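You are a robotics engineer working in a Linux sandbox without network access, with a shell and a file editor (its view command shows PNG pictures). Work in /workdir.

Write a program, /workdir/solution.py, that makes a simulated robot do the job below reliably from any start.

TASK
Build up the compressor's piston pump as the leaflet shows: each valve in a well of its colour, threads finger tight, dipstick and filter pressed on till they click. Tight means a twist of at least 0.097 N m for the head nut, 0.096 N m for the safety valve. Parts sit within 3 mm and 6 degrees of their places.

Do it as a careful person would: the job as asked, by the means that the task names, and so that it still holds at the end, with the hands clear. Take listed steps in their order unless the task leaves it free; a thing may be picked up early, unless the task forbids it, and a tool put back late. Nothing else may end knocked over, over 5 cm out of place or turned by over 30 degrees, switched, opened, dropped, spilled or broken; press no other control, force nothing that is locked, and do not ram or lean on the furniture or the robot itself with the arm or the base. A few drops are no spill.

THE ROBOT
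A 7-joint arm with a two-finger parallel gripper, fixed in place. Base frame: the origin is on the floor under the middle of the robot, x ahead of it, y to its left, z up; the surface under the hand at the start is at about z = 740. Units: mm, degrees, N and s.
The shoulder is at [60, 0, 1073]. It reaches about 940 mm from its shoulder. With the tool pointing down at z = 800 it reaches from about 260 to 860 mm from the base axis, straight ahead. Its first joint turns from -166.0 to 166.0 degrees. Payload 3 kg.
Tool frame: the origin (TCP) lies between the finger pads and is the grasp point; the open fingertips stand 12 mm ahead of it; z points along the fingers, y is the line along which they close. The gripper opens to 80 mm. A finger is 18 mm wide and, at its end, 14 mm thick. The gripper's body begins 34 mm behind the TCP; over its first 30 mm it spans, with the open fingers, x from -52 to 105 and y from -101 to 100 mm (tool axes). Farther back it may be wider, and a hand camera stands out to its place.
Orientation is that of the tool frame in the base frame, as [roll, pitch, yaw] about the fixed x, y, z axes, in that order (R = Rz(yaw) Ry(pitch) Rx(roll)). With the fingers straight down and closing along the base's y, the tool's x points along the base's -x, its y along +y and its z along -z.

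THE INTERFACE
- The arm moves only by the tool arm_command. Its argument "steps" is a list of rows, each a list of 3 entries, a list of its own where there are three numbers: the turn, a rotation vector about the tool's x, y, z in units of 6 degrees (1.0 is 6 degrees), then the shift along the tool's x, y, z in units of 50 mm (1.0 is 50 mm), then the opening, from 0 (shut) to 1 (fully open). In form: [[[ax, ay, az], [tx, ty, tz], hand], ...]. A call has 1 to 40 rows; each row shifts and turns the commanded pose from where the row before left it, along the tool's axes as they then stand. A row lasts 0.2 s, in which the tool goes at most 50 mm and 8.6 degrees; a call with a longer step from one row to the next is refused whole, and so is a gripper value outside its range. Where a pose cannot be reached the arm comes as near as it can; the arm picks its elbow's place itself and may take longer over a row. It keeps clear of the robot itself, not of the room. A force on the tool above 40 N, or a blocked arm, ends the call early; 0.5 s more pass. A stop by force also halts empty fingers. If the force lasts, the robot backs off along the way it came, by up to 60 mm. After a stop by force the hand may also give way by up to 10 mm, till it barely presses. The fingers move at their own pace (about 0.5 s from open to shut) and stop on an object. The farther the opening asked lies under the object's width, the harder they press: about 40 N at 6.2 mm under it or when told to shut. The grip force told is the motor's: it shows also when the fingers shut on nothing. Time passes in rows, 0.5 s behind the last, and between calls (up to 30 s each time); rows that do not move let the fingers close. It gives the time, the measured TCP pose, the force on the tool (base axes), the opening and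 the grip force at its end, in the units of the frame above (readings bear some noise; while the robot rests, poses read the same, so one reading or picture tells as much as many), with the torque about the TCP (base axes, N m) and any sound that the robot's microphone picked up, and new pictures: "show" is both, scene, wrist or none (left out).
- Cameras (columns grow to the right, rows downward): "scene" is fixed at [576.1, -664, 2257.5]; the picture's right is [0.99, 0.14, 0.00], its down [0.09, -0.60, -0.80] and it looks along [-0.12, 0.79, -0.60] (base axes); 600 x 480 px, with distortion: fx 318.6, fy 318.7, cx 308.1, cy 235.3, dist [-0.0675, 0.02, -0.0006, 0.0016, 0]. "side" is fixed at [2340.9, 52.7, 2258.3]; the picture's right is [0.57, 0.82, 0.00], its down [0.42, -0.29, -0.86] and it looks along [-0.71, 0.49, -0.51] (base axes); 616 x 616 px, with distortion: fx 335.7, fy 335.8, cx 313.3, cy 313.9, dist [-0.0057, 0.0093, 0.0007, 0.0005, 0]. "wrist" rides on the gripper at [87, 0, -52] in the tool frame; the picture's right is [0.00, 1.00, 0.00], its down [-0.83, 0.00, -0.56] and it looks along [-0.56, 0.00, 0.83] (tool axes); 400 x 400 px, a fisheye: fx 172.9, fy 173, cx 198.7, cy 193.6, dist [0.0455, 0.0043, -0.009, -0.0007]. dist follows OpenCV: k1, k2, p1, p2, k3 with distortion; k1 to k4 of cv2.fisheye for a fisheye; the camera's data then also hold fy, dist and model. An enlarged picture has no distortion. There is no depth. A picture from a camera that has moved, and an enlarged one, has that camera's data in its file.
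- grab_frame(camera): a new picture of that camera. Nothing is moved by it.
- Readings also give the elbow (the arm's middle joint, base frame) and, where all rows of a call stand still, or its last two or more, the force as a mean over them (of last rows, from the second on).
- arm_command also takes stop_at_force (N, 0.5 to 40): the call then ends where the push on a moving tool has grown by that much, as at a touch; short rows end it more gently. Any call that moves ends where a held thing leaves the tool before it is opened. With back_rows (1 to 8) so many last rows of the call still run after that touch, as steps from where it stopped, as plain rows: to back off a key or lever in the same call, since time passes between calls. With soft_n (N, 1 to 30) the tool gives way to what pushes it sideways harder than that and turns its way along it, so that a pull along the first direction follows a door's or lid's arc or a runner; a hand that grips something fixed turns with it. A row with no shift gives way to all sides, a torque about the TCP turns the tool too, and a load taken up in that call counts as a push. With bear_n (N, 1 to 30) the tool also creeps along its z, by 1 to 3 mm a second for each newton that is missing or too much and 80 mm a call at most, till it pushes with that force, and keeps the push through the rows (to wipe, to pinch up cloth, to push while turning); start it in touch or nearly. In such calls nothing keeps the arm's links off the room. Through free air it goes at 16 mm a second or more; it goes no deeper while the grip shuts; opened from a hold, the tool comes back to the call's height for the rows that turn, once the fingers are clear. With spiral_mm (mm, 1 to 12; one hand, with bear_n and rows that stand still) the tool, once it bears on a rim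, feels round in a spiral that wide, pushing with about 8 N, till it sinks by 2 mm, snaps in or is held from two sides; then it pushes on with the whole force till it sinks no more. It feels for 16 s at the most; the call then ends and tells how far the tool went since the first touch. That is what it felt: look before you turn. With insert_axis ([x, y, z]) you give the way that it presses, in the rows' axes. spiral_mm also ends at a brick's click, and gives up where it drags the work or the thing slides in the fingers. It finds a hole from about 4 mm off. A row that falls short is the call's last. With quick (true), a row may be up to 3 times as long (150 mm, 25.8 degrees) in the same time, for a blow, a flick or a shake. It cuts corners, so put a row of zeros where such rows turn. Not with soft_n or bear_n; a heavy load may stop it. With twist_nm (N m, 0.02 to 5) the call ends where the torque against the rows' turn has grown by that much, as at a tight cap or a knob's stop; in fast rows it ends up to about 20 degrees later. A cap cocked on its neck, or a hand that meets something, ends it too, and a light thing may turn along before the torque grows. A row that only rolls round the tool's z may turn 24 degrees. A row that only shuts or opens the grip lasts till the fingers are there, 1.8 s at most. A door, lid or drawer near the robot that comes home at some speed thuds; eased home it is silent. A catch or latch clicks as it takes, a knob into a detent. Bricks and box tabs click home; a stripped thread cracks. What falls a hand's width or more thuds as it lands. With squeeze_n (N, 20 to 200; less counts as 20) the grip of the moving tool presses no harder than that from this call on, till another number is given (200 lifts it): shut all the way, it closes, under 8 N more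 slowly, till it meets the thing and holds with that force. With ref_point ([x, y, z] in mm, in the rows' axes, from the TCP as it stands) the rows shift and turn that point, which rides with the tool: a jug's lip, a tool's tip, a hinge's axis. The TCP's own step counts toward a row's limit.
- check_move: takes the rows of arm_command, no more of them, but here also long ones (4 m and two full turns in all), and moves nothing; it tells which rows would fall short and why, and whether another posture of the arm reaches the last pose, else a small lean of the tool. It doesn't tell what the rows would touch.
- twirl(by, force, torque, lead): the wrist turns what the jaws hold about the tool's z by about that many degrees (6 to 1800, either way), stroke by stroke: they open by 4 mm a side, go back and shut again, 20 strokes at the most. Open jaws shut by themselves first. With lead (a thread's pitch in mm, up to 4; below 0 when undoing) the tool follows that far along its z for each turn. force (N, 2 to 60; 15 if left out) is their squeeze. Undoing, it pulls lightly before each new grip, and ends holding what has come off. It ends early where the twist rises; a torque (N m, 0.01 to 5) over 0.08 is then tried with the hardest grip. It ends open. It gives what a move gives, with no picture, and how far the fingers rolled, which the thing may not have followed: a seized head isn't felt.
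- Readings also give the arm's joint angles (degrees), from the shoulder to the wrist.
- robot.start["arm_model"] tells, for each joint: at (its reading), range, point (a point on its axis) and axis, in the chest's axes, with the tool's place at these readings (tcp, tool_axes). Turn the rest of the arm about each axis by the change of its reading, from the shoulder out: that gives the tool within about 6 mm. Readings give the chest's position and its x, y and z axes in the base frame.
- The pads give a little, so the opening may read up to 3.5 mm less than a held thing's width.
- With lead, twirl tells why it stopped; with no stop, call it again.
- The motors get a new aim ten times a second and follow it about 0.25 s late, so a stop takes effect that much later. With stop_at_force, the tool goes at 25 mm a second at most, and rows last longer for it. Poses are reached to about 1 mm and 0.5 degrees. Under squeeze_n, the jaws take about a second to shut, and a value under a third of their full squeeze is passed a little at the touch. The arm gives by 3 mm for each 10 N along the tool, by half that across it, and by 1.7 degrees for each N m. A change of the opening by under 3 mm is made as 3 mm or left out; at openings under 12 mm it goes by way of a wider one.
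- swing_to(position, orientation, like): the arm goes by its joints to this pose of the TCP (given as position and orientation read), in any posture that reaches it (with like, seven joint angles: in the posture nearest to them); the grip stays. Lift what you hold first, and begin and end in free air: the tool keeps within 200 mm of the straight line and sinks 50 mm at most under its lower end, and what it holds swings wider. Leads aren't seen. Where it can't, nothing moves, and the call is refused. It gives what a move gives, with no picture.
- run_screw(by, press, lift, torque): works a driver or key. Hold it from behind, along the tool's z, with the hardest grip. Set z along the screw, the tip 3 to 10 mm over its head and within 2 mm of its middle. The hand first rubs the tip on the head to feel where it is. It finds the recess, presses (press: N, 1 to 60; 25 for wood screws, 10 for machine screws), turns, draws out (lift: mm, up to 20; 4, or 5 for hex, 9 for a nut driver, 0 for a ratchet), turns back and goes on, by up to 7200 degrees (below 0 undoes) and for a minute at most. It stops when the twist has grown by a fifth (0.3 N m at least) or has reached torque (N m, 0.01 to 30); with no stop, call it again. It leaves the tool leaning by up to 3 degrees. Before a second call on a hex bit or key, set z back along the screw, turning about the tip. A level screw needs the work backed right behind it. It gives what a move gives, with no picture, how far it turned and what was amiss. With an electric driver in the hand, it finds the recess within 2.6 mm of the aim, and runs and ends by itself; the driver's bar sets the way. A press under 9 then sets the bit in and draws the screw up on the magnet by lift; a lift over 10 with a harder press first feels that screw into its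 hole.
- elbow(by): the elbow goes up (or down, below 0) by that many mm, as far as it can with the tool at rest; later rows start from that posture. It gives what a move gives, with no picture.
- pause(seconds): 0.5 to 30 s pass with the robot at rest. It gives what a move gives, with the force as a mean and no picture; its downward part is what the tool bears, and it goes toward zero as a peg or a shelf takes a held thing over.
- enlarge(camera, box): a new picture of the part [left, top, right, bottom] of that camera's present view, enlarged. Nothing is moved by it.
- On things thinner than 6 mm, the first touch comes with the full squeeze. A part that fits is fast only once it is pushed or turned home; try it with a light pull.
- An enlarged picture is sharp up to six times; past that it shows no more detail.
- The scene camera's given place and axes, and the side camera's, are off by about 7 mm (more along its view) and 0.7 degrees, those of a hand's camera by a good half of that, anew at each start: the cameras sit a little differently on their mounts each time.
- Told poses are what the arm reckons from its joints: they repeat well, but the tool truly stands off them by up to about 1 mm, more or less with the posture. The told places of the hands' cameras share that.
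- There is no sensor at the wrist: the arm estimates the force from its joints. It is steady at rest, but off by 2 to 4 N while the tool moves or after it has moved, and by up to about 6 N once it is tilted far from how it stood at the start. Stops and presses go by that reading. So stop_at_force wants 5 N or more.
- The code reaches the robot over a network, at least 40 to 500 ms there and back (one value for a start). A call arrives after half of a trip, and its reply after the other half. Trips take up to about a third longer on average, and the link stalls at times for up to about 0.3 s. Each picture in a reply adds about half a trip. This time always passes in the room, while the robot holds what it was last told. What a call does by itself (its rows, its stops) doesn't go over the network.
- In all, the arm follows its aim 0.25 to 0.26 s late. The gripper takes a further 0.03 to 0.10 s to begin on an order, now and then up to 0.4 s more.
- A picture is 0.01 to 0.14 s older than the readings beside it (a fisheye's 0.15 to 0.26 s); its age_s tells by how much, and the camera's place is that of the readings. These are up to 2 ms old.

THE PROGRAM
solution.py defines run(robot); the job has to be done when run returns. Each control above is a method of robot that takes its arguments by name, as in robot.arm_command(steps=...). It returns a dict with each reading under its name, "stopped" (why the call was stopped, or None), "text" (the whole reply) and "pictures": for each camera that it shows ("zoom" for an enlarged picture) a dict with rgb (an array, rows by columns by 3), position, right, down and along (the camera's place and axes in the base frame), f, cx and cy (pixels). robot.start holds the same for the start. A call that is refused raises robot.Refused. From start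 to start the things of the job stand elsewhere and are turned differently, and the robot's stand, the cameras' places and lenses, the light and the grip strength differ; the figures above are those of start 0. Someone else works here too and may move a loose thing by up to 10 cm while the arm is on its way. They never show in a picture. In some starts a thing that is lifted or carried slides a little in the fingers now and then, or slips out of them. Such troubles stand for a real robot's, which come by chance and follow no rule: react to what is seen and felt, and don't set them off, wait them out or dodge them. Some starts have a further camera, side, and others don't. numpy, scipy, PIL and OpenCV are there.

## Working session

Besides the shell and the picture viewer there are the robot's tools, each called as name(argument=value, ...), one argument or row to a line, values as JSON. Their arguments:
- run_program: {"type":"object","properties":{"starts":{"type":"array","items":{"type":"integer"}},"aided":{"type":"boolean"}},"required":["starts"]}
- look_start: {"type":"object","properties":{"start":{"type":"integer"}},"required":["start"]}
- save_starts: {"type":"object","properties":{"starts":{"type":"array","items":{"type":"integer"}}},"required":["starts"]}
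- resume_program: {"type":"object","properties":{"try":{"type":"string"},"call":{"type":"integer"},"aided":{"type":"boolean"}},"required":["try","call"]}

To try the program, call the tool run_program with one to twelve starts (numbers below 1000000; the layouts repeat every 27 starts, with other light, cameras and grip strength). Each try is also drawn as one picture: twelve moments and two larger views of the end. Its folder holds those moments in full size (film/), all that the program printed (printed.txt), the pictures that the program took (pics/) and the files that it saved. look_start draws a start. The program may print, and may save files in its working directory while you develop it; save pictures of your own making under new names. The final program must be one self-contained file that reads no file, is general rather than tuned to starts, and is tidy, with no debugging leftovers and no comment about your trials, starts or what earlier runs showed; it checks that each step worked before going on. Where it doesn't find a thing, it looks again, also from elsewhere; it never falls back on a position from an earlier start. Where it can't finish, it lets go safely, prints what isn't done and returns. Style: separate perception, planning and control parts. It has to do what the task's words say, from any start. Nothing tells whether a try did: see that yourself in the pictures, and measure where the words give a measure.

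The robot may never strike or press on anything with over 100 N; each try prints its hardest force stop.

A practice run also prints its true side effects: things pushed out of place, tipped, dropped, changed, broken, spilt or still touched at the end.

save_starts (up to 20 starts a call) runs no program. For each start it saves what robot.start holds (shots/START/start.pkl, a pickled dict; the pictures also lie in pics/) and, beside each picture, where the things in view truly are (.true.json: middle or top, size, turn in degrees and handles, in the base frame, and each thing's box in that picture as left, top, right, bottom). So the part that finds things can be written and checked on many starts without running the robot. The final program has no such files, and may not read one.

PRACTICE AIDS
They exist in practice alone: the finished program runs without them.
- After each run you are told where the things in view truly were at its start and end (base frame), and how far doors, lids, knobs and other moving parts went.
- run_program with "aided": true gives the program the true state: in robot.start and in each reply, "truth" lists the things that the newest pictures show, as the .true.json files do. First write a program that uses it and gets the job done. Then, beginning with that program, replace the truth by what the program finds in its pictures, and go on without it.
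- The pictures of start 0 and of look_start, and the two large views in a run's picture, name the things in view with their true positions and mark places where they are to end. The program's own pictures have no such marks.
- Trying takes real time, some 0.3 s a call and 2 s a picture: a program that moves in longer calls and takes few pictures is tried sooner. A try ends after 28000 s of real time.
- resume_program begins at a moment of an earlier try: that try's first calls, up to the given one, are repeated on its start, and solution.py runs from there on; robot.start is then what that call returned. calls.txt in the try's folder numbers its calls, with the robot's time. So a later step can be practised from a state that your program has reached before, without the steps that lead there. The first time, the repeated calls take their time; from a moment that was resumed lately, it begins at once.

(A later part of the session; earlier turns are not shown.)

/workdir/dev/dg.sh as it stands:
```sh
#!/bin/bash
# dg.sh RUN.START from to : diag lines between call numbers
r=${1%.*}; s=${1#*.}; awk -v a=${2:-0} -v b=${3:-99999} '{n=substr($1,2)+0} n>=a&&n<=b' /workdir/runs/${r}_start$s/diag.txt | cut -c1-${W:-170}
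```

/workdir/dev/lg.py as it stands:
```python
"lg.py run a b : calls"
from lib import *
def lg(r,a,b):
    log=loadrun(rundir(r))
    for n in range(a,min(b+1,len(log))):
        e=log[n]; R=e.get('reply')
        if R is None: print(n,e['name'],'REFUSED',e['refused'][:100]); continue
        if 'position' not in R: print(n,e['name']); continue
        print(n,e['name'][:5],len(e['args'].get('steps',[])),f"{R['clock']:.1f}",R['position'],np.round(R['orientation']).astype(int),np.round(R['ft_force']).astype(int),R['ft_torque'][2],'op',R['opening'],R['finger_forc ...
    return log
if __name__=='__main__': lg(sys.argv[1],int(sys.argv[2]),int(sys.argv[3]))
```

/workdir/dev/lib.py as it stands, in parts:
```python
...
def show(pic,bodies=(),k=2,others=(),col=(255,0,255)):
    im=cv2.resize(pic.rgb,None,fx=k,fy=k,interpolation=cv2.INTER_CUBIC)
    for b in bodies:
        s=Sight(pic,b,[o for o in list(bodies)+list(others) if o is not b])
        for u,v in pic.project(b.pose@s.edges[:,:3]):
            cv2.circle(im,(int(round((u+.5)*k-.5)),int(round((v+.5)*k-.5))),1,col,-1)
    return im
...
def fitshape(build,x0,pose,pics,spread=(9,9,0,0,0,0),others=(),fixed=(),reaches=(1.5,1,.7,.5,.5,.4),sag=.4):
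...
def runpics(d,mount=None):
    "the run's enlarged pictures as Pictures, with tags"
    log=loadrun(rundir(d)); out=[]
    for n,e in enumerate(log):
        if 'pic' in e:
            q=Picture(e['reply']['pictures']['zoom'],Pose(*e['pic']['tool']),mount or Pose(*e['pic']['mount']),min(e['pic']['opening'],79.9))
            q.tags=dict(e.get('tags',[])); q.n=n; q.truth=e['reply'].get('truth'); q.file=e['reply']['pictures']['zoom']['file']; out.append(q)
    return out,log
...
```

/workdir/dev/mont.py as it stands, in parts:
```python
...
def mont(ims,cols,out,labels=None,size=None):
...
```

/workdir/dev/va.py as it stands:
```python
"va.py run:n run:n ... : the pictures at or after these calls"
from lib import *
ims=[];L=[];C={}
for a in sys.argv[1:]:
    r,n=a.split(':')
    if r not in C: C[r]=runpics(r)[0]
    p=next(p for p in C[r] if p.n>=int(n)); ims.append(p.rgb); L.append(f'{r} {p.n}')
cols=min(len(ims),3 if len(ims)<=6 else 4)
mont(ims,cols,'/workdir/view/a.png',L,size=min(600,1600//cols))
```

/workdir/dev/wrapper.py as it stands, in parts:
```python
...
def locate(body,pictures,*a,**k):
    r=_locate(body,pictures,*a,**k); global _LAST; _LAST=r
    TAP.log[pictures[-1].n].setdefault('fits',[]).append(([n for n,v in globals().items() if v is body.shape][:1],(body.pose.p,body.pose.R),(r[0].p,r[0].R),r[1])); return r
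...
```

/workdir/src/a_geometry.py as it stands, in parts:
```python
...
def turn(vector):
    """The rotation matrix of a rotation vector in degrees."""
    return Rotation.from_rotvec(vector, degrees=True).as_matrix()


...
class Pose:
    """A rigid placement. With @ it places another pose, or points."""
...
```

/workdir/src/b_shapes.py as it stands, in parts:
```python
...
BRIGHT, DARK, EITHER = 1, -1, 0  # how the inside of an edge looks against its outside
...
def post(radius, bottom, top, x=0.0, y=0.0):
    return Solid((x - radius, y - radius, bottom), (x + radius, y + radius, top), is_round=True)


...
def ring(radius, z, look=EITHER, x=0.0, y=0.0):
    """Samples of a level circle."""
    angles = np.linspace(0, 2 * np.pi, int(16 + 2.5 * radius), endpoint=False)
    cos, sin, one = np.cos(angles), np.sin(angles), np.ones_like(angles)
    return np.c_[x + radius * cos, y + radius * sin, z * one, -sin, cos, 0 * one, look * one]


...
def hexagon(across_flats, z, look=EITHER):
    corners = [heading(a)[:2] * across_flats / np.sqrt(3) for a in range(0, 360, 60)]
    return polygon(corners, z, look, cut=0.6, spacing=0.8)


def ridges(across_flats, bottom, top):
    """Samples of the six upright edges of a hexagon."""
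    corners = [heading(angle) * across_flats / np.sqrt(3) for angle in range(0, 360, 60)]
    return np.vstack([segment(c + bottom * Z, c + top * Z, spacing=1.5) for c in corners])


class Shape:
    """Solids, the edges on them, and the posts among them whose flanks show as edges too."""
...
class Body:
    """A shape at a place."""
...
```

```bash
cd /workdir && cat dev/mkscenes.py; cat dev/det.py | head -40; cat dev/t6.py; cat dev/tools.py | head -60
```

```text
from det import *
out={}
for s in range(21):
    if s<9:
        log=loadrun(f'/workdir/runs/009_start{s}'); P=[old(e['reply']['pictures']['zoom']) for e in log if 'zoom' in e.get('reply',{}).get('pictures',{})]
    else:
        P,log=runpics(f'/workdir/runs/026_start{s}'); P=[p for p in P if 'survey' in p.tags]
    T=truths(log); bench=bench_colour(P); PP=[Paints(p,bench) for p in P]
    F=sorted([f for pp in PP for f in pp.spot(PUMP_KIND,740)],key=lambda f:-f[0])[:4]
    pump,ag=max((locate(Body(PUMP,f[1]),P,(10,10,3,0,0,4)) for f in F),key=lambda f:f[1])
    if s==13: pump=Pose.level((425,570,852),-47)
    pump.p[2]=852; things=[]
    for n,k in KN.items():
        if n=='pump': continue
        tt=[t for t in T if t['name']==n]
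        if tt and n!='pump dipstick':
            for t in tt: things.append((n,Pose.level([*t['centre'][:2],740],t['yaw'])@(Pose((0,-96.5,0)) if n=='leaflet' else k.resting)))
        else:
            F=[f for pp in PP for f in pp.spot(k,740) if Body(PUMP,pump).distance(f[1].p[None])[0]>(50 if n=='leaflet' else 0) and (n!='leaflet' or abs(wrap(f[1].yaw-pump.yaw))<15)]
            if F: things.append((n,max(F,key=lambda f:f[0])[1]))
    out[s]=dict(pump=(pump.p,pump.R),things=[(n,p.p,p.R) for n,p in things],start={k:log[0]['reply'][k] for k in('arm_model','chest position','chest axes')})
    L=np.array([pump.inverse()@p.p for n,p in things if n!='leaflet']); print(s,round(ag,2),'r %.0f b %.0f yaw %.0f'%(radius_of(pump.p),bearing(pump.p-SHOULDER),pump.yaw),len(things),L.min(0)[:2].round(),L.max(0)[:2].round(),[(pump.inverse()@p.p)[:2].round() for n,p in things if n=='leaflet'])
pickle.dump(out,open('scenes.pkl','wb'))
from lib import *
import time,collections
from multiprocessing import Pool
KN={'copper gasket':COPPER_KIND,'head gasket':MINT_KIND,'valve plate':PLATE_KIND,'cylinder head':HEAD_KIND,'intake valve':VALVE_KINDS['blue'],'delivery valve':VALVE_KINDS['red'],'head nut':NUT_KIND,'safety valve':SAFETY_KIND,'pump dipstick':DIPSTICK_KIND,'filter base':BASE_KIND,'pleated element':ELEMENT_KIND,'filter cover':COVER_KIND,'drilled block':BLOCK_KIND,'leaflet':LEAFLET_KIND,'pump':PUMP_KIND}
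LAY=pickle.load(open('/workdir/dev/lay.pkl','rb'))
def pics(s): return [Picture(p['data'],Pose(*p['tool']),Pose(*p['mount']),79.9) for p in s['pics']]
def one(s):
    P=pics(s); bench=bench_colour(P); V=[View(p,bench,740) for p in P]; pump=Body(PUMP,Pose(*s['pump'])); T=LAY[int(s['name'][4:])%27]+[dict(name='pump',centre=pump.pose.p,yaw=pump.pose.yaw)]
    out={}; tones=collections.defaultdict(list)
    for n in names:
        k=KN[n]; tt=[t for t in T if t['name']==n]; best=[0]*len(tt); err=[0]*len(tt); false=(0,'')
        for vi,v in enumerate(V):
          for look in k.looks[:2 if n=='leaflet' else 1]:
            def wanted(a):
                q=pump.pose.inverse()@a
                return np.ones(len(a),bool) if n=='pump' else ~pump.hides(a,v.picture.camera.p)&(pump.distance(a)>0)&(q[:,1]>-360)&(q[:,1]<(400 if n=='leaflet' else 300))
            for sc,po in v.spot(look,740,k.count+2,wanted):
                if n=='leaflet' and (abs(wrap(po.yaw-pump.pose.yaw))>15 or (pump.pose.inverse()@po.p)[1]<100): continue
                c=po@((0,96.5,0) if n=='leaflet' else (0,0,0)); d=[np.hypot(*(c-t['centre'])[:2]) for t in tt]
                if d and min(d)<(25 if n=='leaflet' else 9):
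                    i=np.argmin(d)
                    if sc>best[i]: best[i]=sc; err[i]=d[i]
                    if sc>.6:
                        seen=v.at(v.tones,((po@look.resting.inverse())@look.points)[None])[0]/v.WEIGHTS
                        for p in set(look.paints): tones[n,p].append(seen[np.array(look.paints)==p].mean(0))
                elif tt and sc>false[0]:
                    o=min(T,key=lambda t:np.hypot(*(c-t['centre'])[:2])); false=(sc,f"{o['name'].split()[-1]}+{np.hypot(*(c-o['centre'])[:2]):.0f}@{vi}")
        out[n]=(min(best,default=-1),max(err,default=0),*false)
    return out,dict(tones)
if __name__=='__main__':
    names=[n for n in KN if len(sys.argv)<2 or any(a in n for a in sys.argv[1:])]
    S=pickle.load(open('/workdir/dev/det.pkl','rb')); t0=time.time(); cv2.setNumThreads(1)
    R=Pool(2).map(one,S)
    for n in names:
        r=[(o[n],s['name']) for (o,_),s in zip(R,S) if o[n][0]>=0]; tr=sorted(r,key=lambda a:a[0][0]); fa=sorted(r,key=lambda a:-a[0][2])
        print(f'{n[:14]:14} true med {np.median([a[0][0] for a in r]):.2f} low',*[f'{a[0][0]:.2f}({a[1]})' for a in tr[:4]],f'err {max(a[0][1] for a in r):.0f} | false med {np.median([a[0][2] for a in r]):.2f}',*[f'{a[0][2]:.2f}({a[1]} {a[0][3]})' for a in fa[:3]])
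        for key in dict.fromkeys(k for _,t in R for k in t if k[0]==n):
            a=np.array([np.mean(t[key],0) for _,t in R if key in t]); print('       ',key[1],np.median(a,0),a.std(0),end='')
        print()
    print(time.time()-t0)
from plan import *
sc,pl=scene_of(4); steps=leaflet_steps(); P=sc.pump.pose
for kind,pose in ((PLATE_KIND,P@Pose((18,-90,-108.5),turn(6*X))),(COPPER_KIND,P@Pose((10,-80,-108),turn(6*X))),(COPPER_KIND,P@Pose((10,-190,-112),turn(30*Z))),(NUT_KIND,P@Pose((10,-47,-105.5))),(VALVE_KINDS['red'],P@Pose((-20,50,-105.5))),(HEAD_KIND,P@Pose((0,-85,-112),turn(35*X)))):
    step=next(s for s in steps if s.kind is kind); t=Thing(kind.shape,pose,kind); old=list(sc.loose); sc.loose=[o for o in sc.loose if np.min(o.distance(t.corners()))>10 and apart(o.middle,t.middle)>50]+[t]
    t0=time.time(); f=pl.fitting(t,step,P@Pose(step.seat)); t1=time.time(); m=None; t2=time.time(); d=pl.dragging(t); t3=time.time()
    print(kind.name,'fit',f and (lean_(f.grasp),f.grasp.floor),'%.1f'%(t1-t0),'mv',m and (lean_(m.grasp),m.grasp.pose.p,m.grasp.rake),'%.1f'%(t2-t1),'drag',d and (P.R.T@(d[0].p-t.middle),180-d[0].tilt,P.R.T@d[1]),'%.1f'%(t3-t2))
    sc.loose=old
import sys,json,pickle,numpy as np,cv2
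sys.path.insert(0,'/workdir/dev')
from base0 import *
from mont import mont
from PIL import Image
def loadpic(path):
    d=json.load(open(path[:-4]+'.json')); d={k:(np.array(v) if isinstance(v,list) else v) for k,v in d.items()}; d['rgb']=np.array(Image.open(path).convert('RGB')); return d
def rectify(pic,c,yaw,w,h,res):
    xs=(np.arange(int(w/res))+.5)*res-w/2; ys=h/2-(np.arange(int(h/res))+.5)*res
    X,Y=np.meshgrid(xs,ys); P=np.stack([X.ravel(),Y.ravel(),0*X.ravel()],-1)@Rz(yaw).T+c
    uv=project(pic,P).astype(np.float32).reshape(X.shape+(2,))
    return cv2.remap(pic['rgb'],uv[...,0],uv[...,1],cv2.INTER_CUBIC)
def grid(im,res,step=10):
    im=im.copy(); h,w=im.shape[:2]
    for k in range(-50,51):
        x=int(round(w/2+k*step/res-.5)); y=int(round(h/2+k*step/res-.5))
        col=(255,255,0) if k%5==0 else (0,255,255)
        if 0<=x<w: im[::4,x]=col
        if 0<=y<h: im[y,::4]=col
    return im
import glob,os
def loadrun(d):
    "log entries with rgb put back"
    log=pickle.load(open(d+'/log.pkl','rb'))
    nums=sorted({int(os.path.basename(f).split('_')[0]) for f in glob.glob(d+'/pics/*.png')})
    es=[e for e in log if 'reply' in e and e['reply'].get('pictures')]
    if len(nums)!=len(es): print('mismatch',len(nums),len(es))
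    for k,e in zip(nums,es):
        for c,p in e['reply']['pictures'].items():
            f=f'{d}/pics/{k:03d}_{c}.png'; p['file']=f
            if os.path.exists(f): p['rgb']=np.array(Image.open(f).convert('RGB'))
    return log
```

```bash
cd /workdir && python dev/va.py 040.14:20 040.14:32 040.14:98 040.6:62
```

```text
(no output)
```

View /workdir/view/a.png

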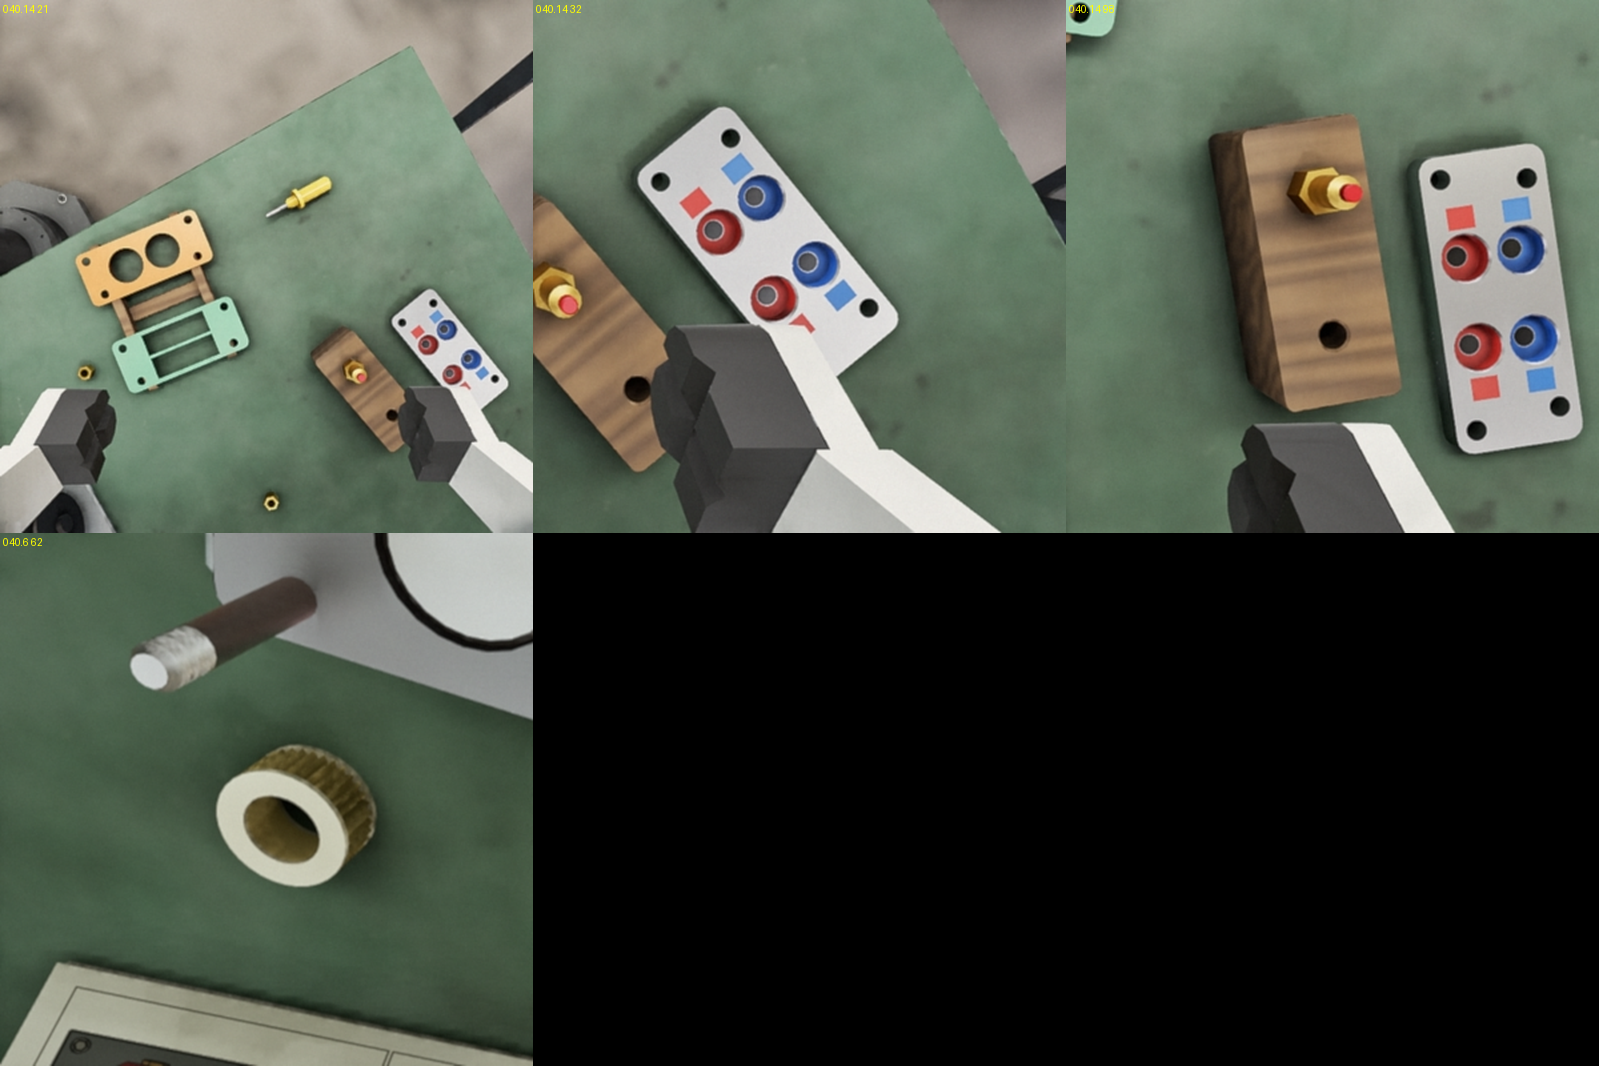

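```bash
cd /workdir && for s in 8; do echo == $s; cat runs/040_start$s/printed.txt | uniq -c | head -30; W=150 dev/dg.sh 040.$s 0 330 | grep -v "held\|way\|carried\|doubt" | head -90; done
```

```text
== 8
      1 The dipstick: it slipped out of the fingers.
      6 The dipstick: something is in the way of the fingers.
      1 Stopped: no dipstick was found.
      1 Not done: dipstick, valve plate, blue valve, blue valve, red valve, red valve, head gasket, cylinder head, head nut, head nut, head nut, head nut, safety valve, filter base, filter element, filter cover
      1 cpu 281 s, 1541 calls
[19 20s]     pumpag ag=0.93 rev=0.72
[19 20s] pump True (array([281.58, 495.74, 852.42]), np.float64(-45.1)) mount [ 86.55  -1.06 -53.88]
[22 24s]   seen valve plate 0.96 0.85 [159. 736. 745.]
[23 24s]   seen drilled block 0.94 0.55 [ 11. 738. 760.]
[24 24s]   seen dipstick 0.92 0.82 [164. 594. 751.]
[25 24s]   seen safety valve 0.89 0.73 [-10. 716. 793.]
[26 24s]   seen copper gasket 0.88 0.89 [ -7. 561. 755.]
[27 24s]   seen head gasket 0.87 0.87 [ 61. 629. 755.]
[37 33s]   seen head nut 0.80 0.75 [306. 630. 745.]
[50 44s]   seen red valve 0.98 0.90 [139. 502. 747.]
[55 51s]   seen head nut 0.92 0.72 [285. 301. 745.]
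[56 51s]   seen filter element 0.91 0.80 [166. 372. 751.]
[57 51s]   seen head nut 0.91 0.72 [307. 198. 745.]
[65 57s]   seen red valve 0.98 0.93 [444. 201. 747.]
[66 57s]   seen filter base 0.96 0.80 [451. 416. 749.]
[67 57s]   seen blue valve 0.96 0.82 [469. 307. 747.]
[68 57s]   seen filter cover 0.95 0.66 [392. 250. 754.]
[69 57s]   seen head nut 0.92 0.64 [362. 317. 745.]
[70 57s]   seen blue valve 0.89 0.81 [497. 163. 747.]
[73 62s]   seen cylinder head 0.92 0.90 [600. 390. 767.]
[73 62s] searched; lacks [] cpu 17
[73 62s] moving dipstick r 603 lean 126 [  0.   0. -23.] roll 0 skew 0 rake 0 floor 3.0 cpu 0
[81 81s]     took ag 0.82 off [-0.  -0.7 -0.1] op 3.0
[86 98s]     set down [-121.  672.  751.] tilt 95
[86 98s] moving head nut r 676 lean 24 [0. 0. 6.] roll 0 skew 0 rake 0 floor 1.5 cpu 3
[95 113s]     took ag 0.86 off [ 2.2 -0.2  0. ] op 12.4
[100 128s]     set down [554. 285. 740.] tilt 0
[100 128s] COPPER GASKET direct r 565 lean 0 [0. 0. 7.] roll 0 skew 0 rake 0 floor -6.0 cpu 0
[109 142s]     took ag 0.93 off [0.4 0.2 0. ] op 55.9
[117 160s]     in at [ 0.9  0.5  6.8 -0.  -0.2  0. ]
[120 163s]     inspect off=[ 0.58  0.21 -0.23  0.35] agreement=0.96
[120 163s] DIPSTICK direct r 696 lean 95 [ 0.  0. 22.] roll 0 skew 0 rake 0 floor 1.5 cpu 0
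[129 176s]     took ag 0.69 off [0.  0.1 0.1] op 12.8
[131 188s]    !! carry Lost('it slipped out of the fingers')
[132 190s]    lost at [318. 386. 868.] pump frame [103. -52.  16.]
[137 196s]   seen dipstick 0.98 0.81 [270. 305. 751.]
[138 196s]   seen dipstick 0.93 0.78 [291. 287. 751.]
[139 196s]   seen dipstick 0.89 0.82 [281. 314. 777.]
[140 196s]   seen dipstick 0.89 0.78 [294. 302. 777.]
[147 211s]   stray dipstick 0.78 [271.1 307.2 751.1] tilt 95 ('true', [272.0, 306.0, 750.0], 95)
[147 211s] searched; lacks ['head nut'] cpu 4
[147 211s] DIPSTICK direct r 373 lean 95 [ 0.  0. 22.] roll 0 skew 0 rake 0 floor 1.5 cpu 0
[153 221s]    lost at [272. 307. 751.] pump frame [ 127. -140. -101.]
[158 228s]   seen dipstick 0.98 0.83 [269. 306. 751.]
[159 228s]   seen dipstick 0.95 0.79 [284. 298. 777.]
[160 228s]   seen dipstick 0.94 0.79 [290. 287. 751.]
[161 228s]   seen head nut 0.91 0.84 [548. 282. 745.]
[162 228s]   seen dipstick 0.91 0.80 [273. 309. 777.]
[169 243s]   stray dipstick 0.79 [270.9 307.  751.1] tilt 95 ('true', [272.0, 306.0, 750.0], 95)
[169 243s] searched; lacks ['head nut'] cpu 4
[169 243s] DIPSTICK direct r 373 lean 95 [ 0.  0. 22.] roll 0 skew 0 rake 0 floor 1.5 cpu 0
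[175 254s]    lost at [271. 307. 751.] pump frame [ 127. -141. -101.]
[180 261s]   seen dipstick 0.98 0.83 [269. 305. 751.]
[181 261s]   seen dipstick 0.95 0.80 [284. 298. 777.]
[182 261s]   seen dipstick 0.94 0.81 [291. 287. 751.]
[189 275s]   stray dipstick 0.80 [271.  307.  750.8] tilt 95 ('true', [272.0, 306.0, 750.0], 95)
[189 275s] searched; lacks ['head nut'] cpu 3
[189 275s] DIPSTICK direct r 373 lean 95 [ 0.  0. 22.] roll 0 skew 0 rake 0 floor 1.5 cpu 0
[195 286s]    lost at [271. 307. 751.] pump frame [ 126. -140. -102.]
[200 293s]   seen dipstick 0.98 0.82 [270. 306. 751.]
[201 293s]   seen dipstick 0.95 0.83 [285. 298. 777.]
[202 293s]   seen dipstick 0.94 0.79 [291. 287. 751.]
[209 307s]   stray dipstick 0.77 [271.2 306.9 751.2] tilt 95 ('true', [272.0, 306.0, 750.0], 95)
[209 307s] searched; lacks ['head nut'] cpu 3
[209 307s] DIPSTICK direct r 373 lean 95 [ 0.  0. 22.] roll 0 skew 0 rake 0 floor 1.5 cpu 0
[215 318s]    lost at [271. 307. 751.] pump frame [ 127. -141. -101.]
[220 325s]   seen dipstick 0.96 0.84 [270. 305. 751.]
[221 325s]   seen dipstick 0.92 0.81 [284. 297. 777.]
[222 325s]   seen dipstick 0.92 0.79 [291. 286. 751.]
[223 325s]   seen dipstick 0.90 0.83 [273. 309. 777.]
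[230 339s]   stray dipstick 0.79 [270.9 307.  750.6] tilt 95 ('true', [272.0, 306.0, 750.0], 95)
[238 355s]   stray dipstick 0.69 [270.9 307.  751.2] tilt 95 ('true', [272.0, 306.0, 750.0], 95)
[246 371s]   stray dipstick 0.79 [271.1 307.1 751.2] tilt 95 ('true', [272.0, 306.0, 750.0], 95)
[250 376s]   seen dipstick 0.98 0.84 [272. 306. 751.]
[251 376s]   seen dipstick 0.95 0.79 [286. 298. 777.]
[252 376s]   seen dipstick 0.94 0.79 [293. 287. 751.]
[253 376s]   seen dipstick 0.92 0.82 [274. 310. 777.]
[260 390s]   stray dipstick 0.78 [271.1 307.  751.1] tilt 95 ('true', [272.0, 306.0, 750.0], 95)
[268 406s]   stray dipstick 0.78 [271.2 307.  751.3] tilt 95 ('true', [272.0, 306.0, 750.0], 95)
[276 422s]   stray dipstick 0.65 [271.2 306.8 751.3] tilt 95 ('true', [272.0, 306.0, 750.0], 95)
[280 429s]   stray dipstick 0.10 [280.6 413.5 937.7] tilt 0 ('true', [272.0, 306.0, 750.0], 95)
[283 432s]   stray dipstick 0.12 [279.1 414.7 937.7] tilt 0 ('true', [272.0, 306.0, 750.0], 95)
[286 436s]   seen dipstick 0.98 0.82 [270. 304. 751.]
[287 436s]   seen dipstick 0.95 0.78 [284. 296. 777.]
[288 436s]   seen dipstick 0.94 0.79 [290. 284. 751.]
[295 450s]   stray dipstick 0.66 [271.3 306.9 751.2] tilt 96 ('true', [272.0, 306.0, 750.0], 95)
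[303 466s]   stray dipstick 0.77 [271.2 306.9 751.2] tilt 95 ('true', [272.0, 306.0, 750.0], 95)
[311 481s]   stray dipstick 0.79 [271.2 307.  751.2] tilt 95 ('true', [272.0, 306.0, 750.0], 95)
[315 488s]   seen dipstick 0.98 0.84 [269. 305. 751.]
[316 488s]   seen dipstick 0.95 0.84 [247. 328. 777.]
```

```bash
cd /workdir && for s in 7; do echo == $s; cat runs/040_start$s/printed.txt | uniq -c | head -30; W=150 dev/dg.sh 040.$s 380 720 | grep -v "way\|carried\|doubt" | head -120; done
```

```text
== 7
      1 The red valve: it has slid too far in the fingers.
      1 The head nut: it slipped out of the fingers.
      1 The head nut: a stroke did not get through: stopped in row 1: the force on the tool passed its limit at 40 N (the readings are from after the stop); the commanded pose is now the measured one.
      1 Stopped: no head nut was found.
      1 Not done: head nut, safety valve, filter base, filter element, filter cover
      1 cpu 103 s, 712 calls
[381 778s]       held [-0.2  0.1  0.2  0.6 -0.2  0.5] 0.96 lag [ 1.1 -0.1  0. ] F [-1. -1.  1.] 
[384 782s]       held [ 0.1  0.1  0.8  1.1  0.6 -0.3] 0.85 lag [ 0.4 -0.6 -0.2] F [-1. -2.  0.] 
[384 782s]     in at [-0.2  0.   8.7  0.6  0.7 -0.9]
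[412 879s]     tight twist=0.18
[419 891s]     tight twist=0.18
[420 893s]     screwed
[421 893s]     inspect off=[0.19 0.18 1.31 0.23] agreement=0.89
[421 893s] HEAD NUT direct r 350 lean 0 [ 0.   0.  13.5] roll 0 skew 0 rake 0 floor 1.5 cpu 0
[430 909s]       held [ 0.  -0.   0.3  0.2  0.1  0.4] 0.92 lag [ 1.1 -0.1  0.6] F [ 0. -3. -2.] 
[430 909s]     took ag 0.92 off [ 1.1 -0.8  0. ] op 12.4
[432 917s]     host off=[-0.26 -0.68  0.12] agreement=0.8
[434 920s]       held [-0.   0.2 -1.6  0.9 -0.2  0. ] 0.87 lag [ 0.8 -0.3  0.8] F [-1. -1. -1.] 
[436 922s]       held [-0.2  0.1 -1.6  0.6 -0.   0.8] 0.88 lag [ 0.8 -0.8  0.9] F [-2. -3. -0.] 
[438 925s]       held [ 0.6  0.2 -1.8  0.9  0.4  1.1] 0.89 lag [ 0.4 -0.4 -0.3] F [-1. -1.  2.] stopped in r
[438 925s]     in at [0.7 0.3 7.5 0.3 0.1 0.3]
[457 1005s]     tight twist=0.18
[464 1016s]     tight twist=0.18
[465 1018s]     screwed
[466 1018s]     inspect off=[-0.01  0.32  1.14  0.55] agreement=0.85
[466 1018s] moving head nut r 529 lean 144 [-3.  0.  6.] roll 0 skew 15 rake 0 floor 1.5 cpu 13
[466 1018s] HEAD NUT MOVE r 529 lean 144 [-3.  0.  6.] roll 0 skew 15 rake 0 floor 1.5 cpu 13
[475 1049s]       held [ 0.1  0.  11.8  0.8  0.2 -0.6] 0.55 lag [ 1.3  0.5 -0.3] F [-1. -3. -1.] 
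[475 1049s]     took ag 0.55 off [-0.2 -0.1 -0. ] op 13.0
[480 1063s]     set down [294. 525. 751.] tilt 111
[480 1063s]    lost at [292. 521. 749.] pump frame [-212.   24. -103.]
[485 1072s]   seen head nut 0.91 0.71 [294. 520. 747.]
[492 1088s]   stray head nut 0.47 [294.  520.9 747.8] tilt 92 ('true', [294.0, 521.0, 746.0], 90)
[492 1088s] searched; lacks [] cpu 2
[492 1088s] moving head nut r 566 lean 60 [0. 0. 6.] roll 0 skew -15 rake 0 floor 1.5 cpu 1
[492 1088s] HEAD NUT MOVE r 566 lean 60 [0. 0. 6.] roll 0 skew -15 rake 0 floor 1.5 cpu 1
[501 1107s]       held [14.8  0.3  1.   0.5  3.7  0.8] 0.53 lag [ 0.4 -0.8  0.7] F [-1.  1. -1.] 
[501 1107s]     took ag 0.53 off [-0.1 -0.2 -0.7] op 11.5
[506 1122s]     set down [293. 523. 747.] tilt 29
[506 1122s]    lost at [292. 521. 752.] pump frame [-212.   24. -101.]
[511 1131s]   seen head nut 0.90 0.71 [293. 522. 746.]
[518 1147s]   stray head nut 0.56 [293.1 523.2 745.6] tilt 2 ('true', [293.0, 523.0, 745.0], 180)
[518 1147s] searched; lacks [] cpu 2
[518 1147s] HEAD NUT direct r 573 lean 0 [ 0.   0.  13.5] roll 0 skew 0 rake 0 floor 1.5 cpu 0
[527 1165s]       held [-1.1  0.   0.8 -0.6  5.1  0.1] 0.63 lag [-0.6 -0.1  0.6] F [-2. -1. -1.] 
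[527 1165s]     took ag 0.63 off [ 0.5  0.2 -0. ] op 12.4
[529 1174s]     host off=[-0.46 -0.2  -0.48] agreement=0.89
[531 1177s]       held [ 0.7  0.1 -2.  -0.1  4.2  1.1] 0.63 lag [-0.2 -1.2 -1.5] F [-1. -2.  0.] 
[533 1179s]       held [ 0.9  0.1 -2.   0.3  4.1  1.3] 0.61 lag [-0.1 -1.3 -1.6] F [-4. -2. -1.] 
[536 1184s]       held [ 0.9  0.1 -2.   0.2  4.2  1.2] 0.65 lag [ 0.3 -1.2 -1.2] F [-2. -3.  1.] 
[536 1184s]     in at [ 0.4  0.4  7.6 -0.1  0.2 -0.3]
[547 1217s]    !! screw Trouble('a stroke did not get through: stopped in row 1: the force on the tool passed its limit at 40 N (the readings are from
[547 1217s]    !! fit Lost('a stroke did not get through: stopped in row 1: the force on the tool passed its limit at 40 N (the readings are from afte
[547 1217s]    lost at [474. 331. 897.] pump frame [51. 19. 44.]
[553 1225s]   seen head nut 0.69 0.53 [402. 402. 901.]
[554 1225s]   seen head nut 0.68 0.53 [372. 379. 901.]
[556 1225s]   seen head nut 0.65 0.52 [473. 331. 901.]
[563 1244s]   stray head nut 0.74 [372.7 378.4 884.5] tilt 157 ('true', [371.0, 380.0, 896.0], 0)
[571 1260s]   stray head nut 0.56 [402.9 401.4 885.4] tilt 21 ('true', [401.0, 403.0, 896.0], 0)
[579 1276s]   stray head nut 0.33 [473.2 327.  885.3] tilt 31 ('true', [474.0, 331.0, 896.0], 180)
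[584 1283s]   seen head nut 0.69 0.55 [402. 402. 901.]
[585 1283s]   seen head nut 0.69 0.58 [373. 380. 901.]
[587 1283s]   seen head nut 0.62 0.50 [474. 332. 900.]
[594 1302s]   stray head nut 0.66 [372.6 378.3 884.9] tilt 157 ('true', [371.0, 380.0, 896.0], 0)
[602 1318s]   stray head nut 0.73 [402.2 401.7 884.2] tilt 158 ('true', [401.0, 403.0, 896.0], 0)
[610 1334s]   stray head nut 0.28 [472.1 327.3 885.5] tilt 146 ('true', [474.0, 331.0, 896.0], 180)
[643 1392s]   stray head nut 0.00 [546.1 358.1 745.6] tilt 0 ('true', [474.0, 331.0, 896.0], 180)
[663 1427s] searched; lacks ['head nut'] cpu 17
[692 1470s]   stray head nut 0.00 [546.4 358.2 745.6] tilt 0 ('true', [474.0, 331.0, 896.0], 180)
[712 1503s] searched; lacks ['head nut'] cpu 5
[712 1503s]    !! fit Unfinished('no head nut was found')
```

```bash
cd /workdir && W=150 dev/dg.sh 040.7 300 380 | grep -v "way\|carried\|doubt" | tail -32; python dev/lg.py 040.7 534 549; python dev/lg.py 040.7 438 448;  python dev/va.py 040.7:475 040.7:488 040.7:492 040.7:501 040.7:514 040.7:518 040.7:527 040.7:430 040.7:536 040.7:575 040.7:579 040.7:563
```

```text
[306 587s]       held [ 0.3 -0.  -0.1 -0.2  0.   0.5] 0.91 lag [ 0.3 -1.3 -0.6] F [ 1. -0. -3.] 
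[306 587s]     took ag 0.91 off [1.9 0.  0. ] op 12.4
[309 598s]     host off=[-0.42 -0.11 -0.34] agreement=0.84
[311 601s]       held [ 0.6  0.1 -0.2  0.5 -0.3  0.8] 0.92 lag [ 1.8 -1.7 -0.8] F [-1. -0. -1.] 
[313 603s]       held [0.1 0.1 0.  0.4 0.  0.5] 0.95 lag [ 1.4 -1.7 -0.6] F [-2.  0.  0.] 
[315 606s]       held [ 0.   0.1 -0.4  1.  -0.1  0.4] 0.94 lag [ 0.4 -0.1 -0.2] F [-3. -2.  2.] stopped in r
[315 606s]     in at [ 0.5  0.3  7.   0.4 -0.2 -0. ]
[334 685s]     tight twist=0.18
[341 696s]     tight twist=0.18
[342 699s]     screwed
[343 699s]     inspect off=[-0.14  0.11  0.26  0.38] agreement=0.91
[343 699s] HEAD NUT direct r 496 lean 0 [ 0.   0.  13.5] roll 0 skew 0 rake 0 floor 1.5 cpu 0
[352 720s]       held [ 1.2  0.  -0.   0.  -0.6  0.3] 0.91 lag [ 0.5 -0.6 -0.4] F [-1. -2. -2.] 
[352 720s]     took ag 0.91 off [0.1 1.4 0. ] op 12.4
[353 723s]    !! carry Lost('it slipped out of the fingers')
[354 725s]    lost at [300. 439. 843.] pump frame [-148.  -28.  -10.]
[359 732s]   seen head nut 0.86 0.55 [337. 449. 746.]
[366 746s]   stray head nut 0.57 [336.5 450.3 745.1] tilt 177 ('true', [336.0, 450.0, 745.0], 180)
[366 746s] searched; lacks [] cpu 3
[366 746s] HEAD NUT direct r 689 lean 0 [ 0.   0.  13.5] roll 0 skew 0 rake 0 floor 1.5 cpu 0
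[375 764s]       held [-0.   0.   0.1  0.1 -0.2  0.7] 0.93 lag [-0.7  1.   0.1] F [ 0. -2. -1.] 
[375 764s]     took ag 0.93 off [1.6 1.2 0. ] op 12.4
[377 773s]     host off=[ 0.15 -0.1   0.09] agreement=0.8
[379 775s]       held [ 0.1  0.   0.   0.3 -0.2  0.4] 0.95 lag [ 0.2 -0.6 -0.2] F [-1. -2. -0.] 
534 arm_c 7 1182.1 [475.2, 330.9, 914.6] [-180    4    3] [-2 -3  1] -0.15 op 12.4 33.7  
535 arm_c 3 1183.6 [475.2, 330.9, 914.7] [-180    4    3] [-2 -3  1] -0.15 op 12.4 34.3  
536 enlarge
537 arm_c 4 1186.2 [474.1, 329.9, 914.1] [-180    4  -56] [-1 -1  2] -0.2 op 12.4 34.2  
538 arm_c 3 1187.9 [474.2, 330.0, 914.1] [-180    4  -57] [-1  0 -1] -0.24 op 18.3 0.0  
539 arm_c 5 1189.8 [473.6, 331.3, 915.2] [-180    0    5] [ 0 -1 -2] -0.08 op 18.3 0.0  
540 arm_c 12 1193.5 [473.7, 331.1, 914.7] [-180    0    5] [-1 -4 -2] -0.08 op 18.0 0.1  
541 arm_c 12 1197.2 [474.0, 330.5, 914.6] [180   0   5] [-1 -1 -1] -0.17 op 18.0 0.1  
542 arm_c 12 1200.8 [473.9, 330.9, 913.9] [180   0   5] [-1 -1 -1] -0.05 op 18.0 0.1  
543 arm_c 12 1204.5 [473.9, 330.8, 914.5] [180   0   5] [-1 -1 -1] -0.12 op 18.0 0.1  
544 arm_c 12 1208.2 [474.0, 330.6, 914.0] [180   0   5] [-2 -2  0] -0.13 op 18.0 0.2  
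545 arm_c 12 1211.9 [474.2, 330.8, 914.0] [180   0   5] [-1 -1 -2] -0.13 op 18.0 0.1  
546 arm_c 12 1215.6 [473.7, 331.1, 913.6] [180   0   5] [-2 -2 -1] -0.11 op 18.0 0.0  
547 arm_c 12 1216.7 [473.5, 331.0, 913.8] [180   0   5] [-1 -1 -1] -0.07 op 10.2 0.0  stopped in row 1: the force on the tool passed its
548 arm_c 6 1218.8 [473.6, 331.5, 1035.5] [180   0   5] [ 0 -3 -2] -0.02 op 18.3 0.1  
549 arm_c 3 1220.7 [473.7, 331.4, 1035.3] [180   0   5] [ 0 -3 -2] -0.03 op 80.0 0.3  
438 enlarge
439 arm_c 4 928.0 [371.4, 379.8, 914.2] [-180    0  -26] [-2 -1  2] -0.13 op 12.4 34.0  
440 arm_c 3 929.5 [371.4, 380.0, 913.0] [-180    0  -26] [-1 -1  0] -0.13 op 18.6 0.0  
441 arm_c 5 931.4 [371.4, 380.5, 913.2] [-180    0   35] [-2 -2 -1] -0.17 op 18.6 0.0  
442 arm_c 28 938.3 [371.5, 379.6, 912.6] [180   0  35] [-2 -1  0] -0.11 op 18.6 0.1  
443 arm_c 28 945.1 [371.7, 380.1, 911.8] [180   0  35] [-1 -2 -2] -0.03 op 18.3 0.0  
444 arm_c 28 952.2 [371.0, 380.6, 911.5] [180   0  35] [-1 -4  0] -0.21 op 18.6 0.1  
445 arm_c 28 959.2 [371.2, 380.4, 911.2] [180   0  35] [-2 -2 -4] -0.09 op 18.6 0.0  
446 arm_c 28 966.0 [371.2, 379.9, 910.6] [180   0  35] [1 0 0] -0.01 op 18.3 0.1  
447 arm_c 28 972.9 [371.6, 380.1, 910.1] [-180    0   35] [-1  0  0] 0.06 op 18.3 0.0  
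448 arm_c 28 979.7 [371.6, 380.0, 909.3] [-180    0   35] [-2 -1  0] -0.01 op 18.3 0.0  
```

View /workdir/view/a.png

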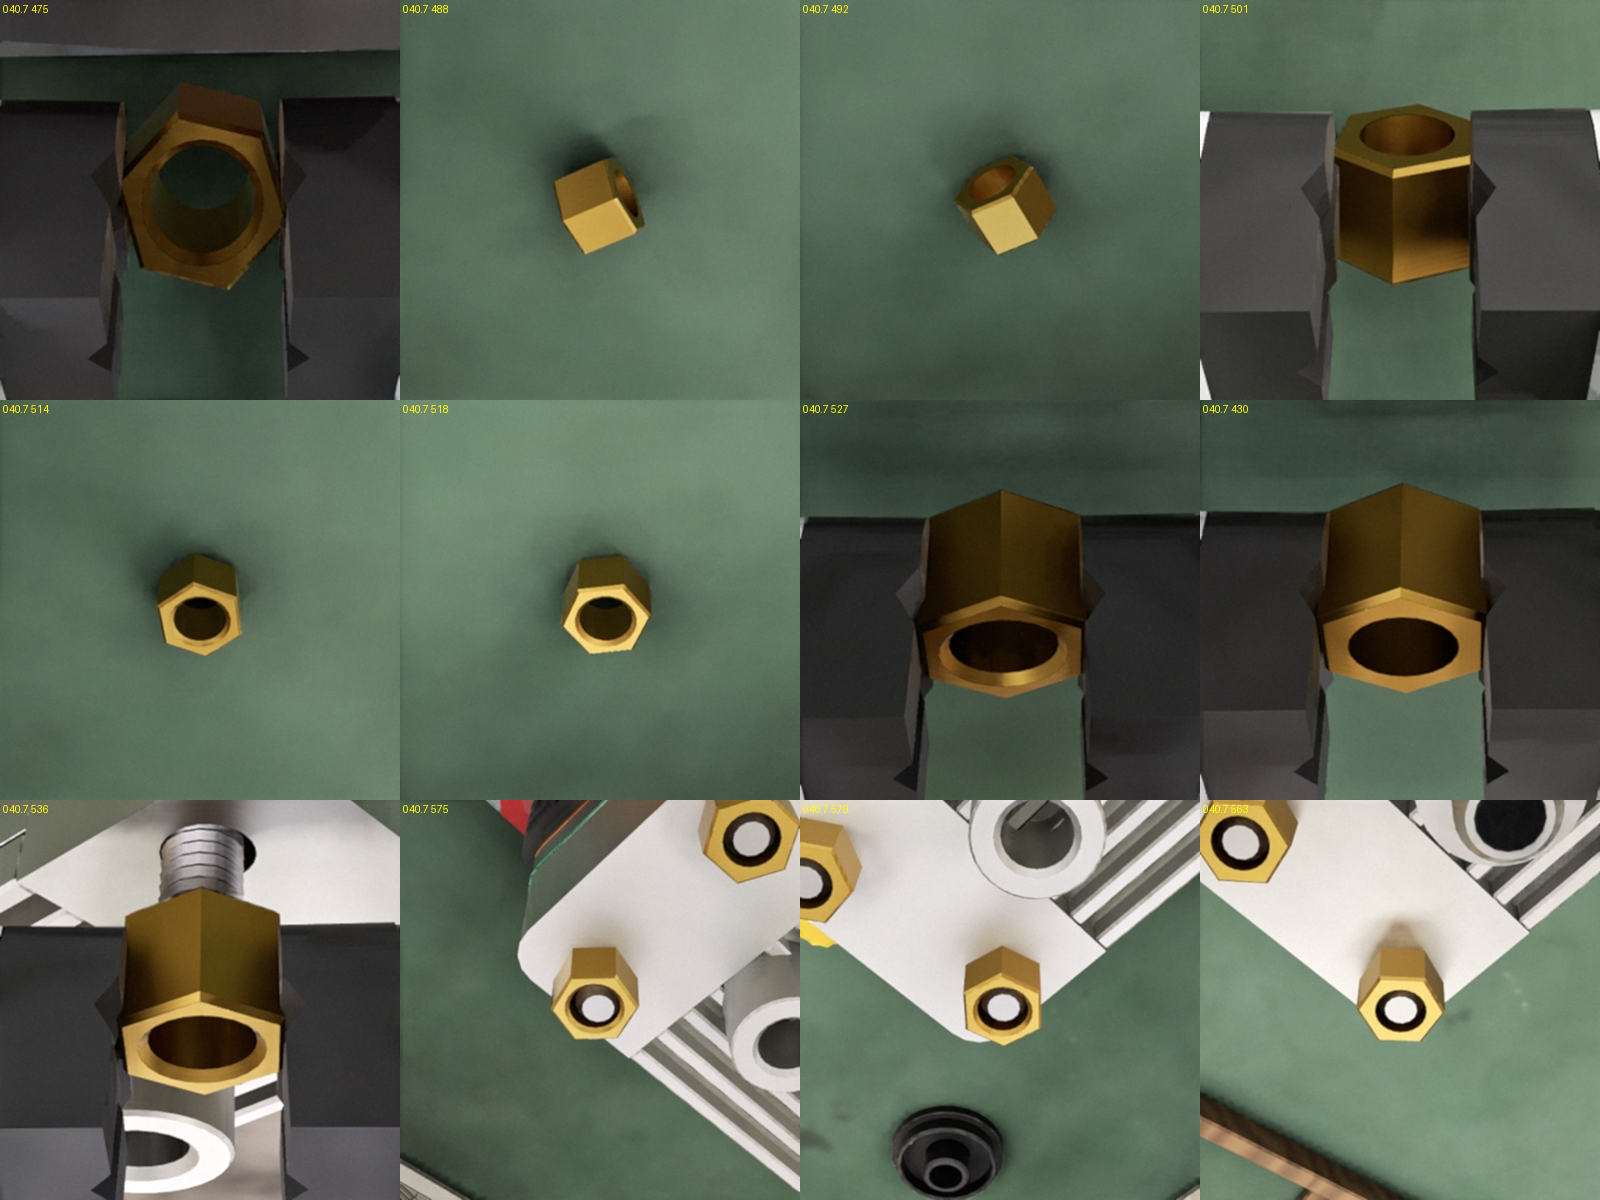

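```bash
cd /workdir && cat > dev/n1.py <<'E'
from lib import *
P,log=runpics('040.7'); P={p.n:p for p in P}
def fit_of(n): f=log[n]['fits'][-1]; return Pose(*f[2])
def build(af=12.7,top=12.15,bot=12.15,ct=.6,cb=.6,bore=4.3,sink=5.2,depth=1.,h=10.):
    return Shape([post(6.2,0,h)],[hexagon(af,cb),hexagon(af,h-ct),hexagon(bot,0),hexagon(top,h),ridges(af,1,9),ring(bore,h,DARK),ring(sink,0),ring(bore,depth)])
ims=[]
x0=dict(af=12.8,top=12.15,bot=12.15,ct=.6,cb=.6,bore=4.3,sink=5.2,depth=1.,h=10.)
for n,flip in((430,0),(434,0),(527,1),(536,1),(475,0),(501,1)):
    po=fit_of(n)
    if flip: po=po@Pose((0,0,10),turn(180*X))
    sh=build(**x0); po,ag=locate(Body(sh,po),[P[n]],(1,.5,2,1,6,1),frame=P[n].tool)
    print(n,ag)
    sh,ps=fitshape(build,x0,po,[P[n]],spread=(1,1,1,1,1,1),fixed=('h','af'),reaches=(.6,.4,.3,.3,.2),sag=.01)
    ims.append(show(P[n],[Body(sh,ps[0])],k=1))
mont(ims,3,'/workdir/view/a.png',size=530)
E
python dev/n1.py
```

```text
430 0.679144385026738
pose [296.29 260.19 751.65] 123.86 med 0.15 sag [0. 0. 0.] 
    top=12.41(0.05) bot=13.00(0.08) ct=0.75(0.03) cb=-0.09(0.05) bore=4.43(0.03) sink=5.22(1.41) depth=1.02(1.41)
434 0.6174863387978142
pose [373.14 381.94 910.63] -146.35 med 0.31 sag [0. 0. 0.] 
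    top=11.67(0.05) bot=10.97(0.13) ct=0.37(0.02) cb=0.82(0.05) bore=4.15(0.02) sink=5.22(1.41) depth=1.02(1.41)
527 0.6373056994818653
pose [294.56 525.68 761.54] 66.83 med 0.25 sag [0. 0. 0.] 
    top=13.35(0.09) bot=12.53(0.05) ct=-0.23(0.05) cb=0.78(0.03) bore=4.31(1.41) sink=5.20(0.03) depth=1.02(1.41)
536 0.5132275132275133
pose [471.79 331.13 909.36] -176.23 med 0.61 sag [0. 0. 0.] 
    top=13.22(0.11) bot=12.60(0.06) ct=-0.15(0.05) cb=0.53(0.04) bore=4.31(1.41) sink=5.28(0.04) depth=1.02(1.41)
475 0.4052631578947368
pose [335.49 450.37 761.45] -36.01 med 0.56 sag [0. 0. 0.] 
    top=12.84(0.09) bot=12.49(0.06) ct=-0.28(0.28) cb=0.35(0.09) bore=4.31(1.41) sink=5.18(0.02) depth=1.02(1.41)
501 0.6903225806451613
pose [293.28 526.2  762.27] 147.65 med 0.33 sag [0. 0. 0.] 
    top=11.53(0.08) bot=10.80(0.23) ct=0.39(0.03) cb=0.86(0.08) bore=4.17(0.04) sink=5.22(1.41) depth=1.02(1.41)
```

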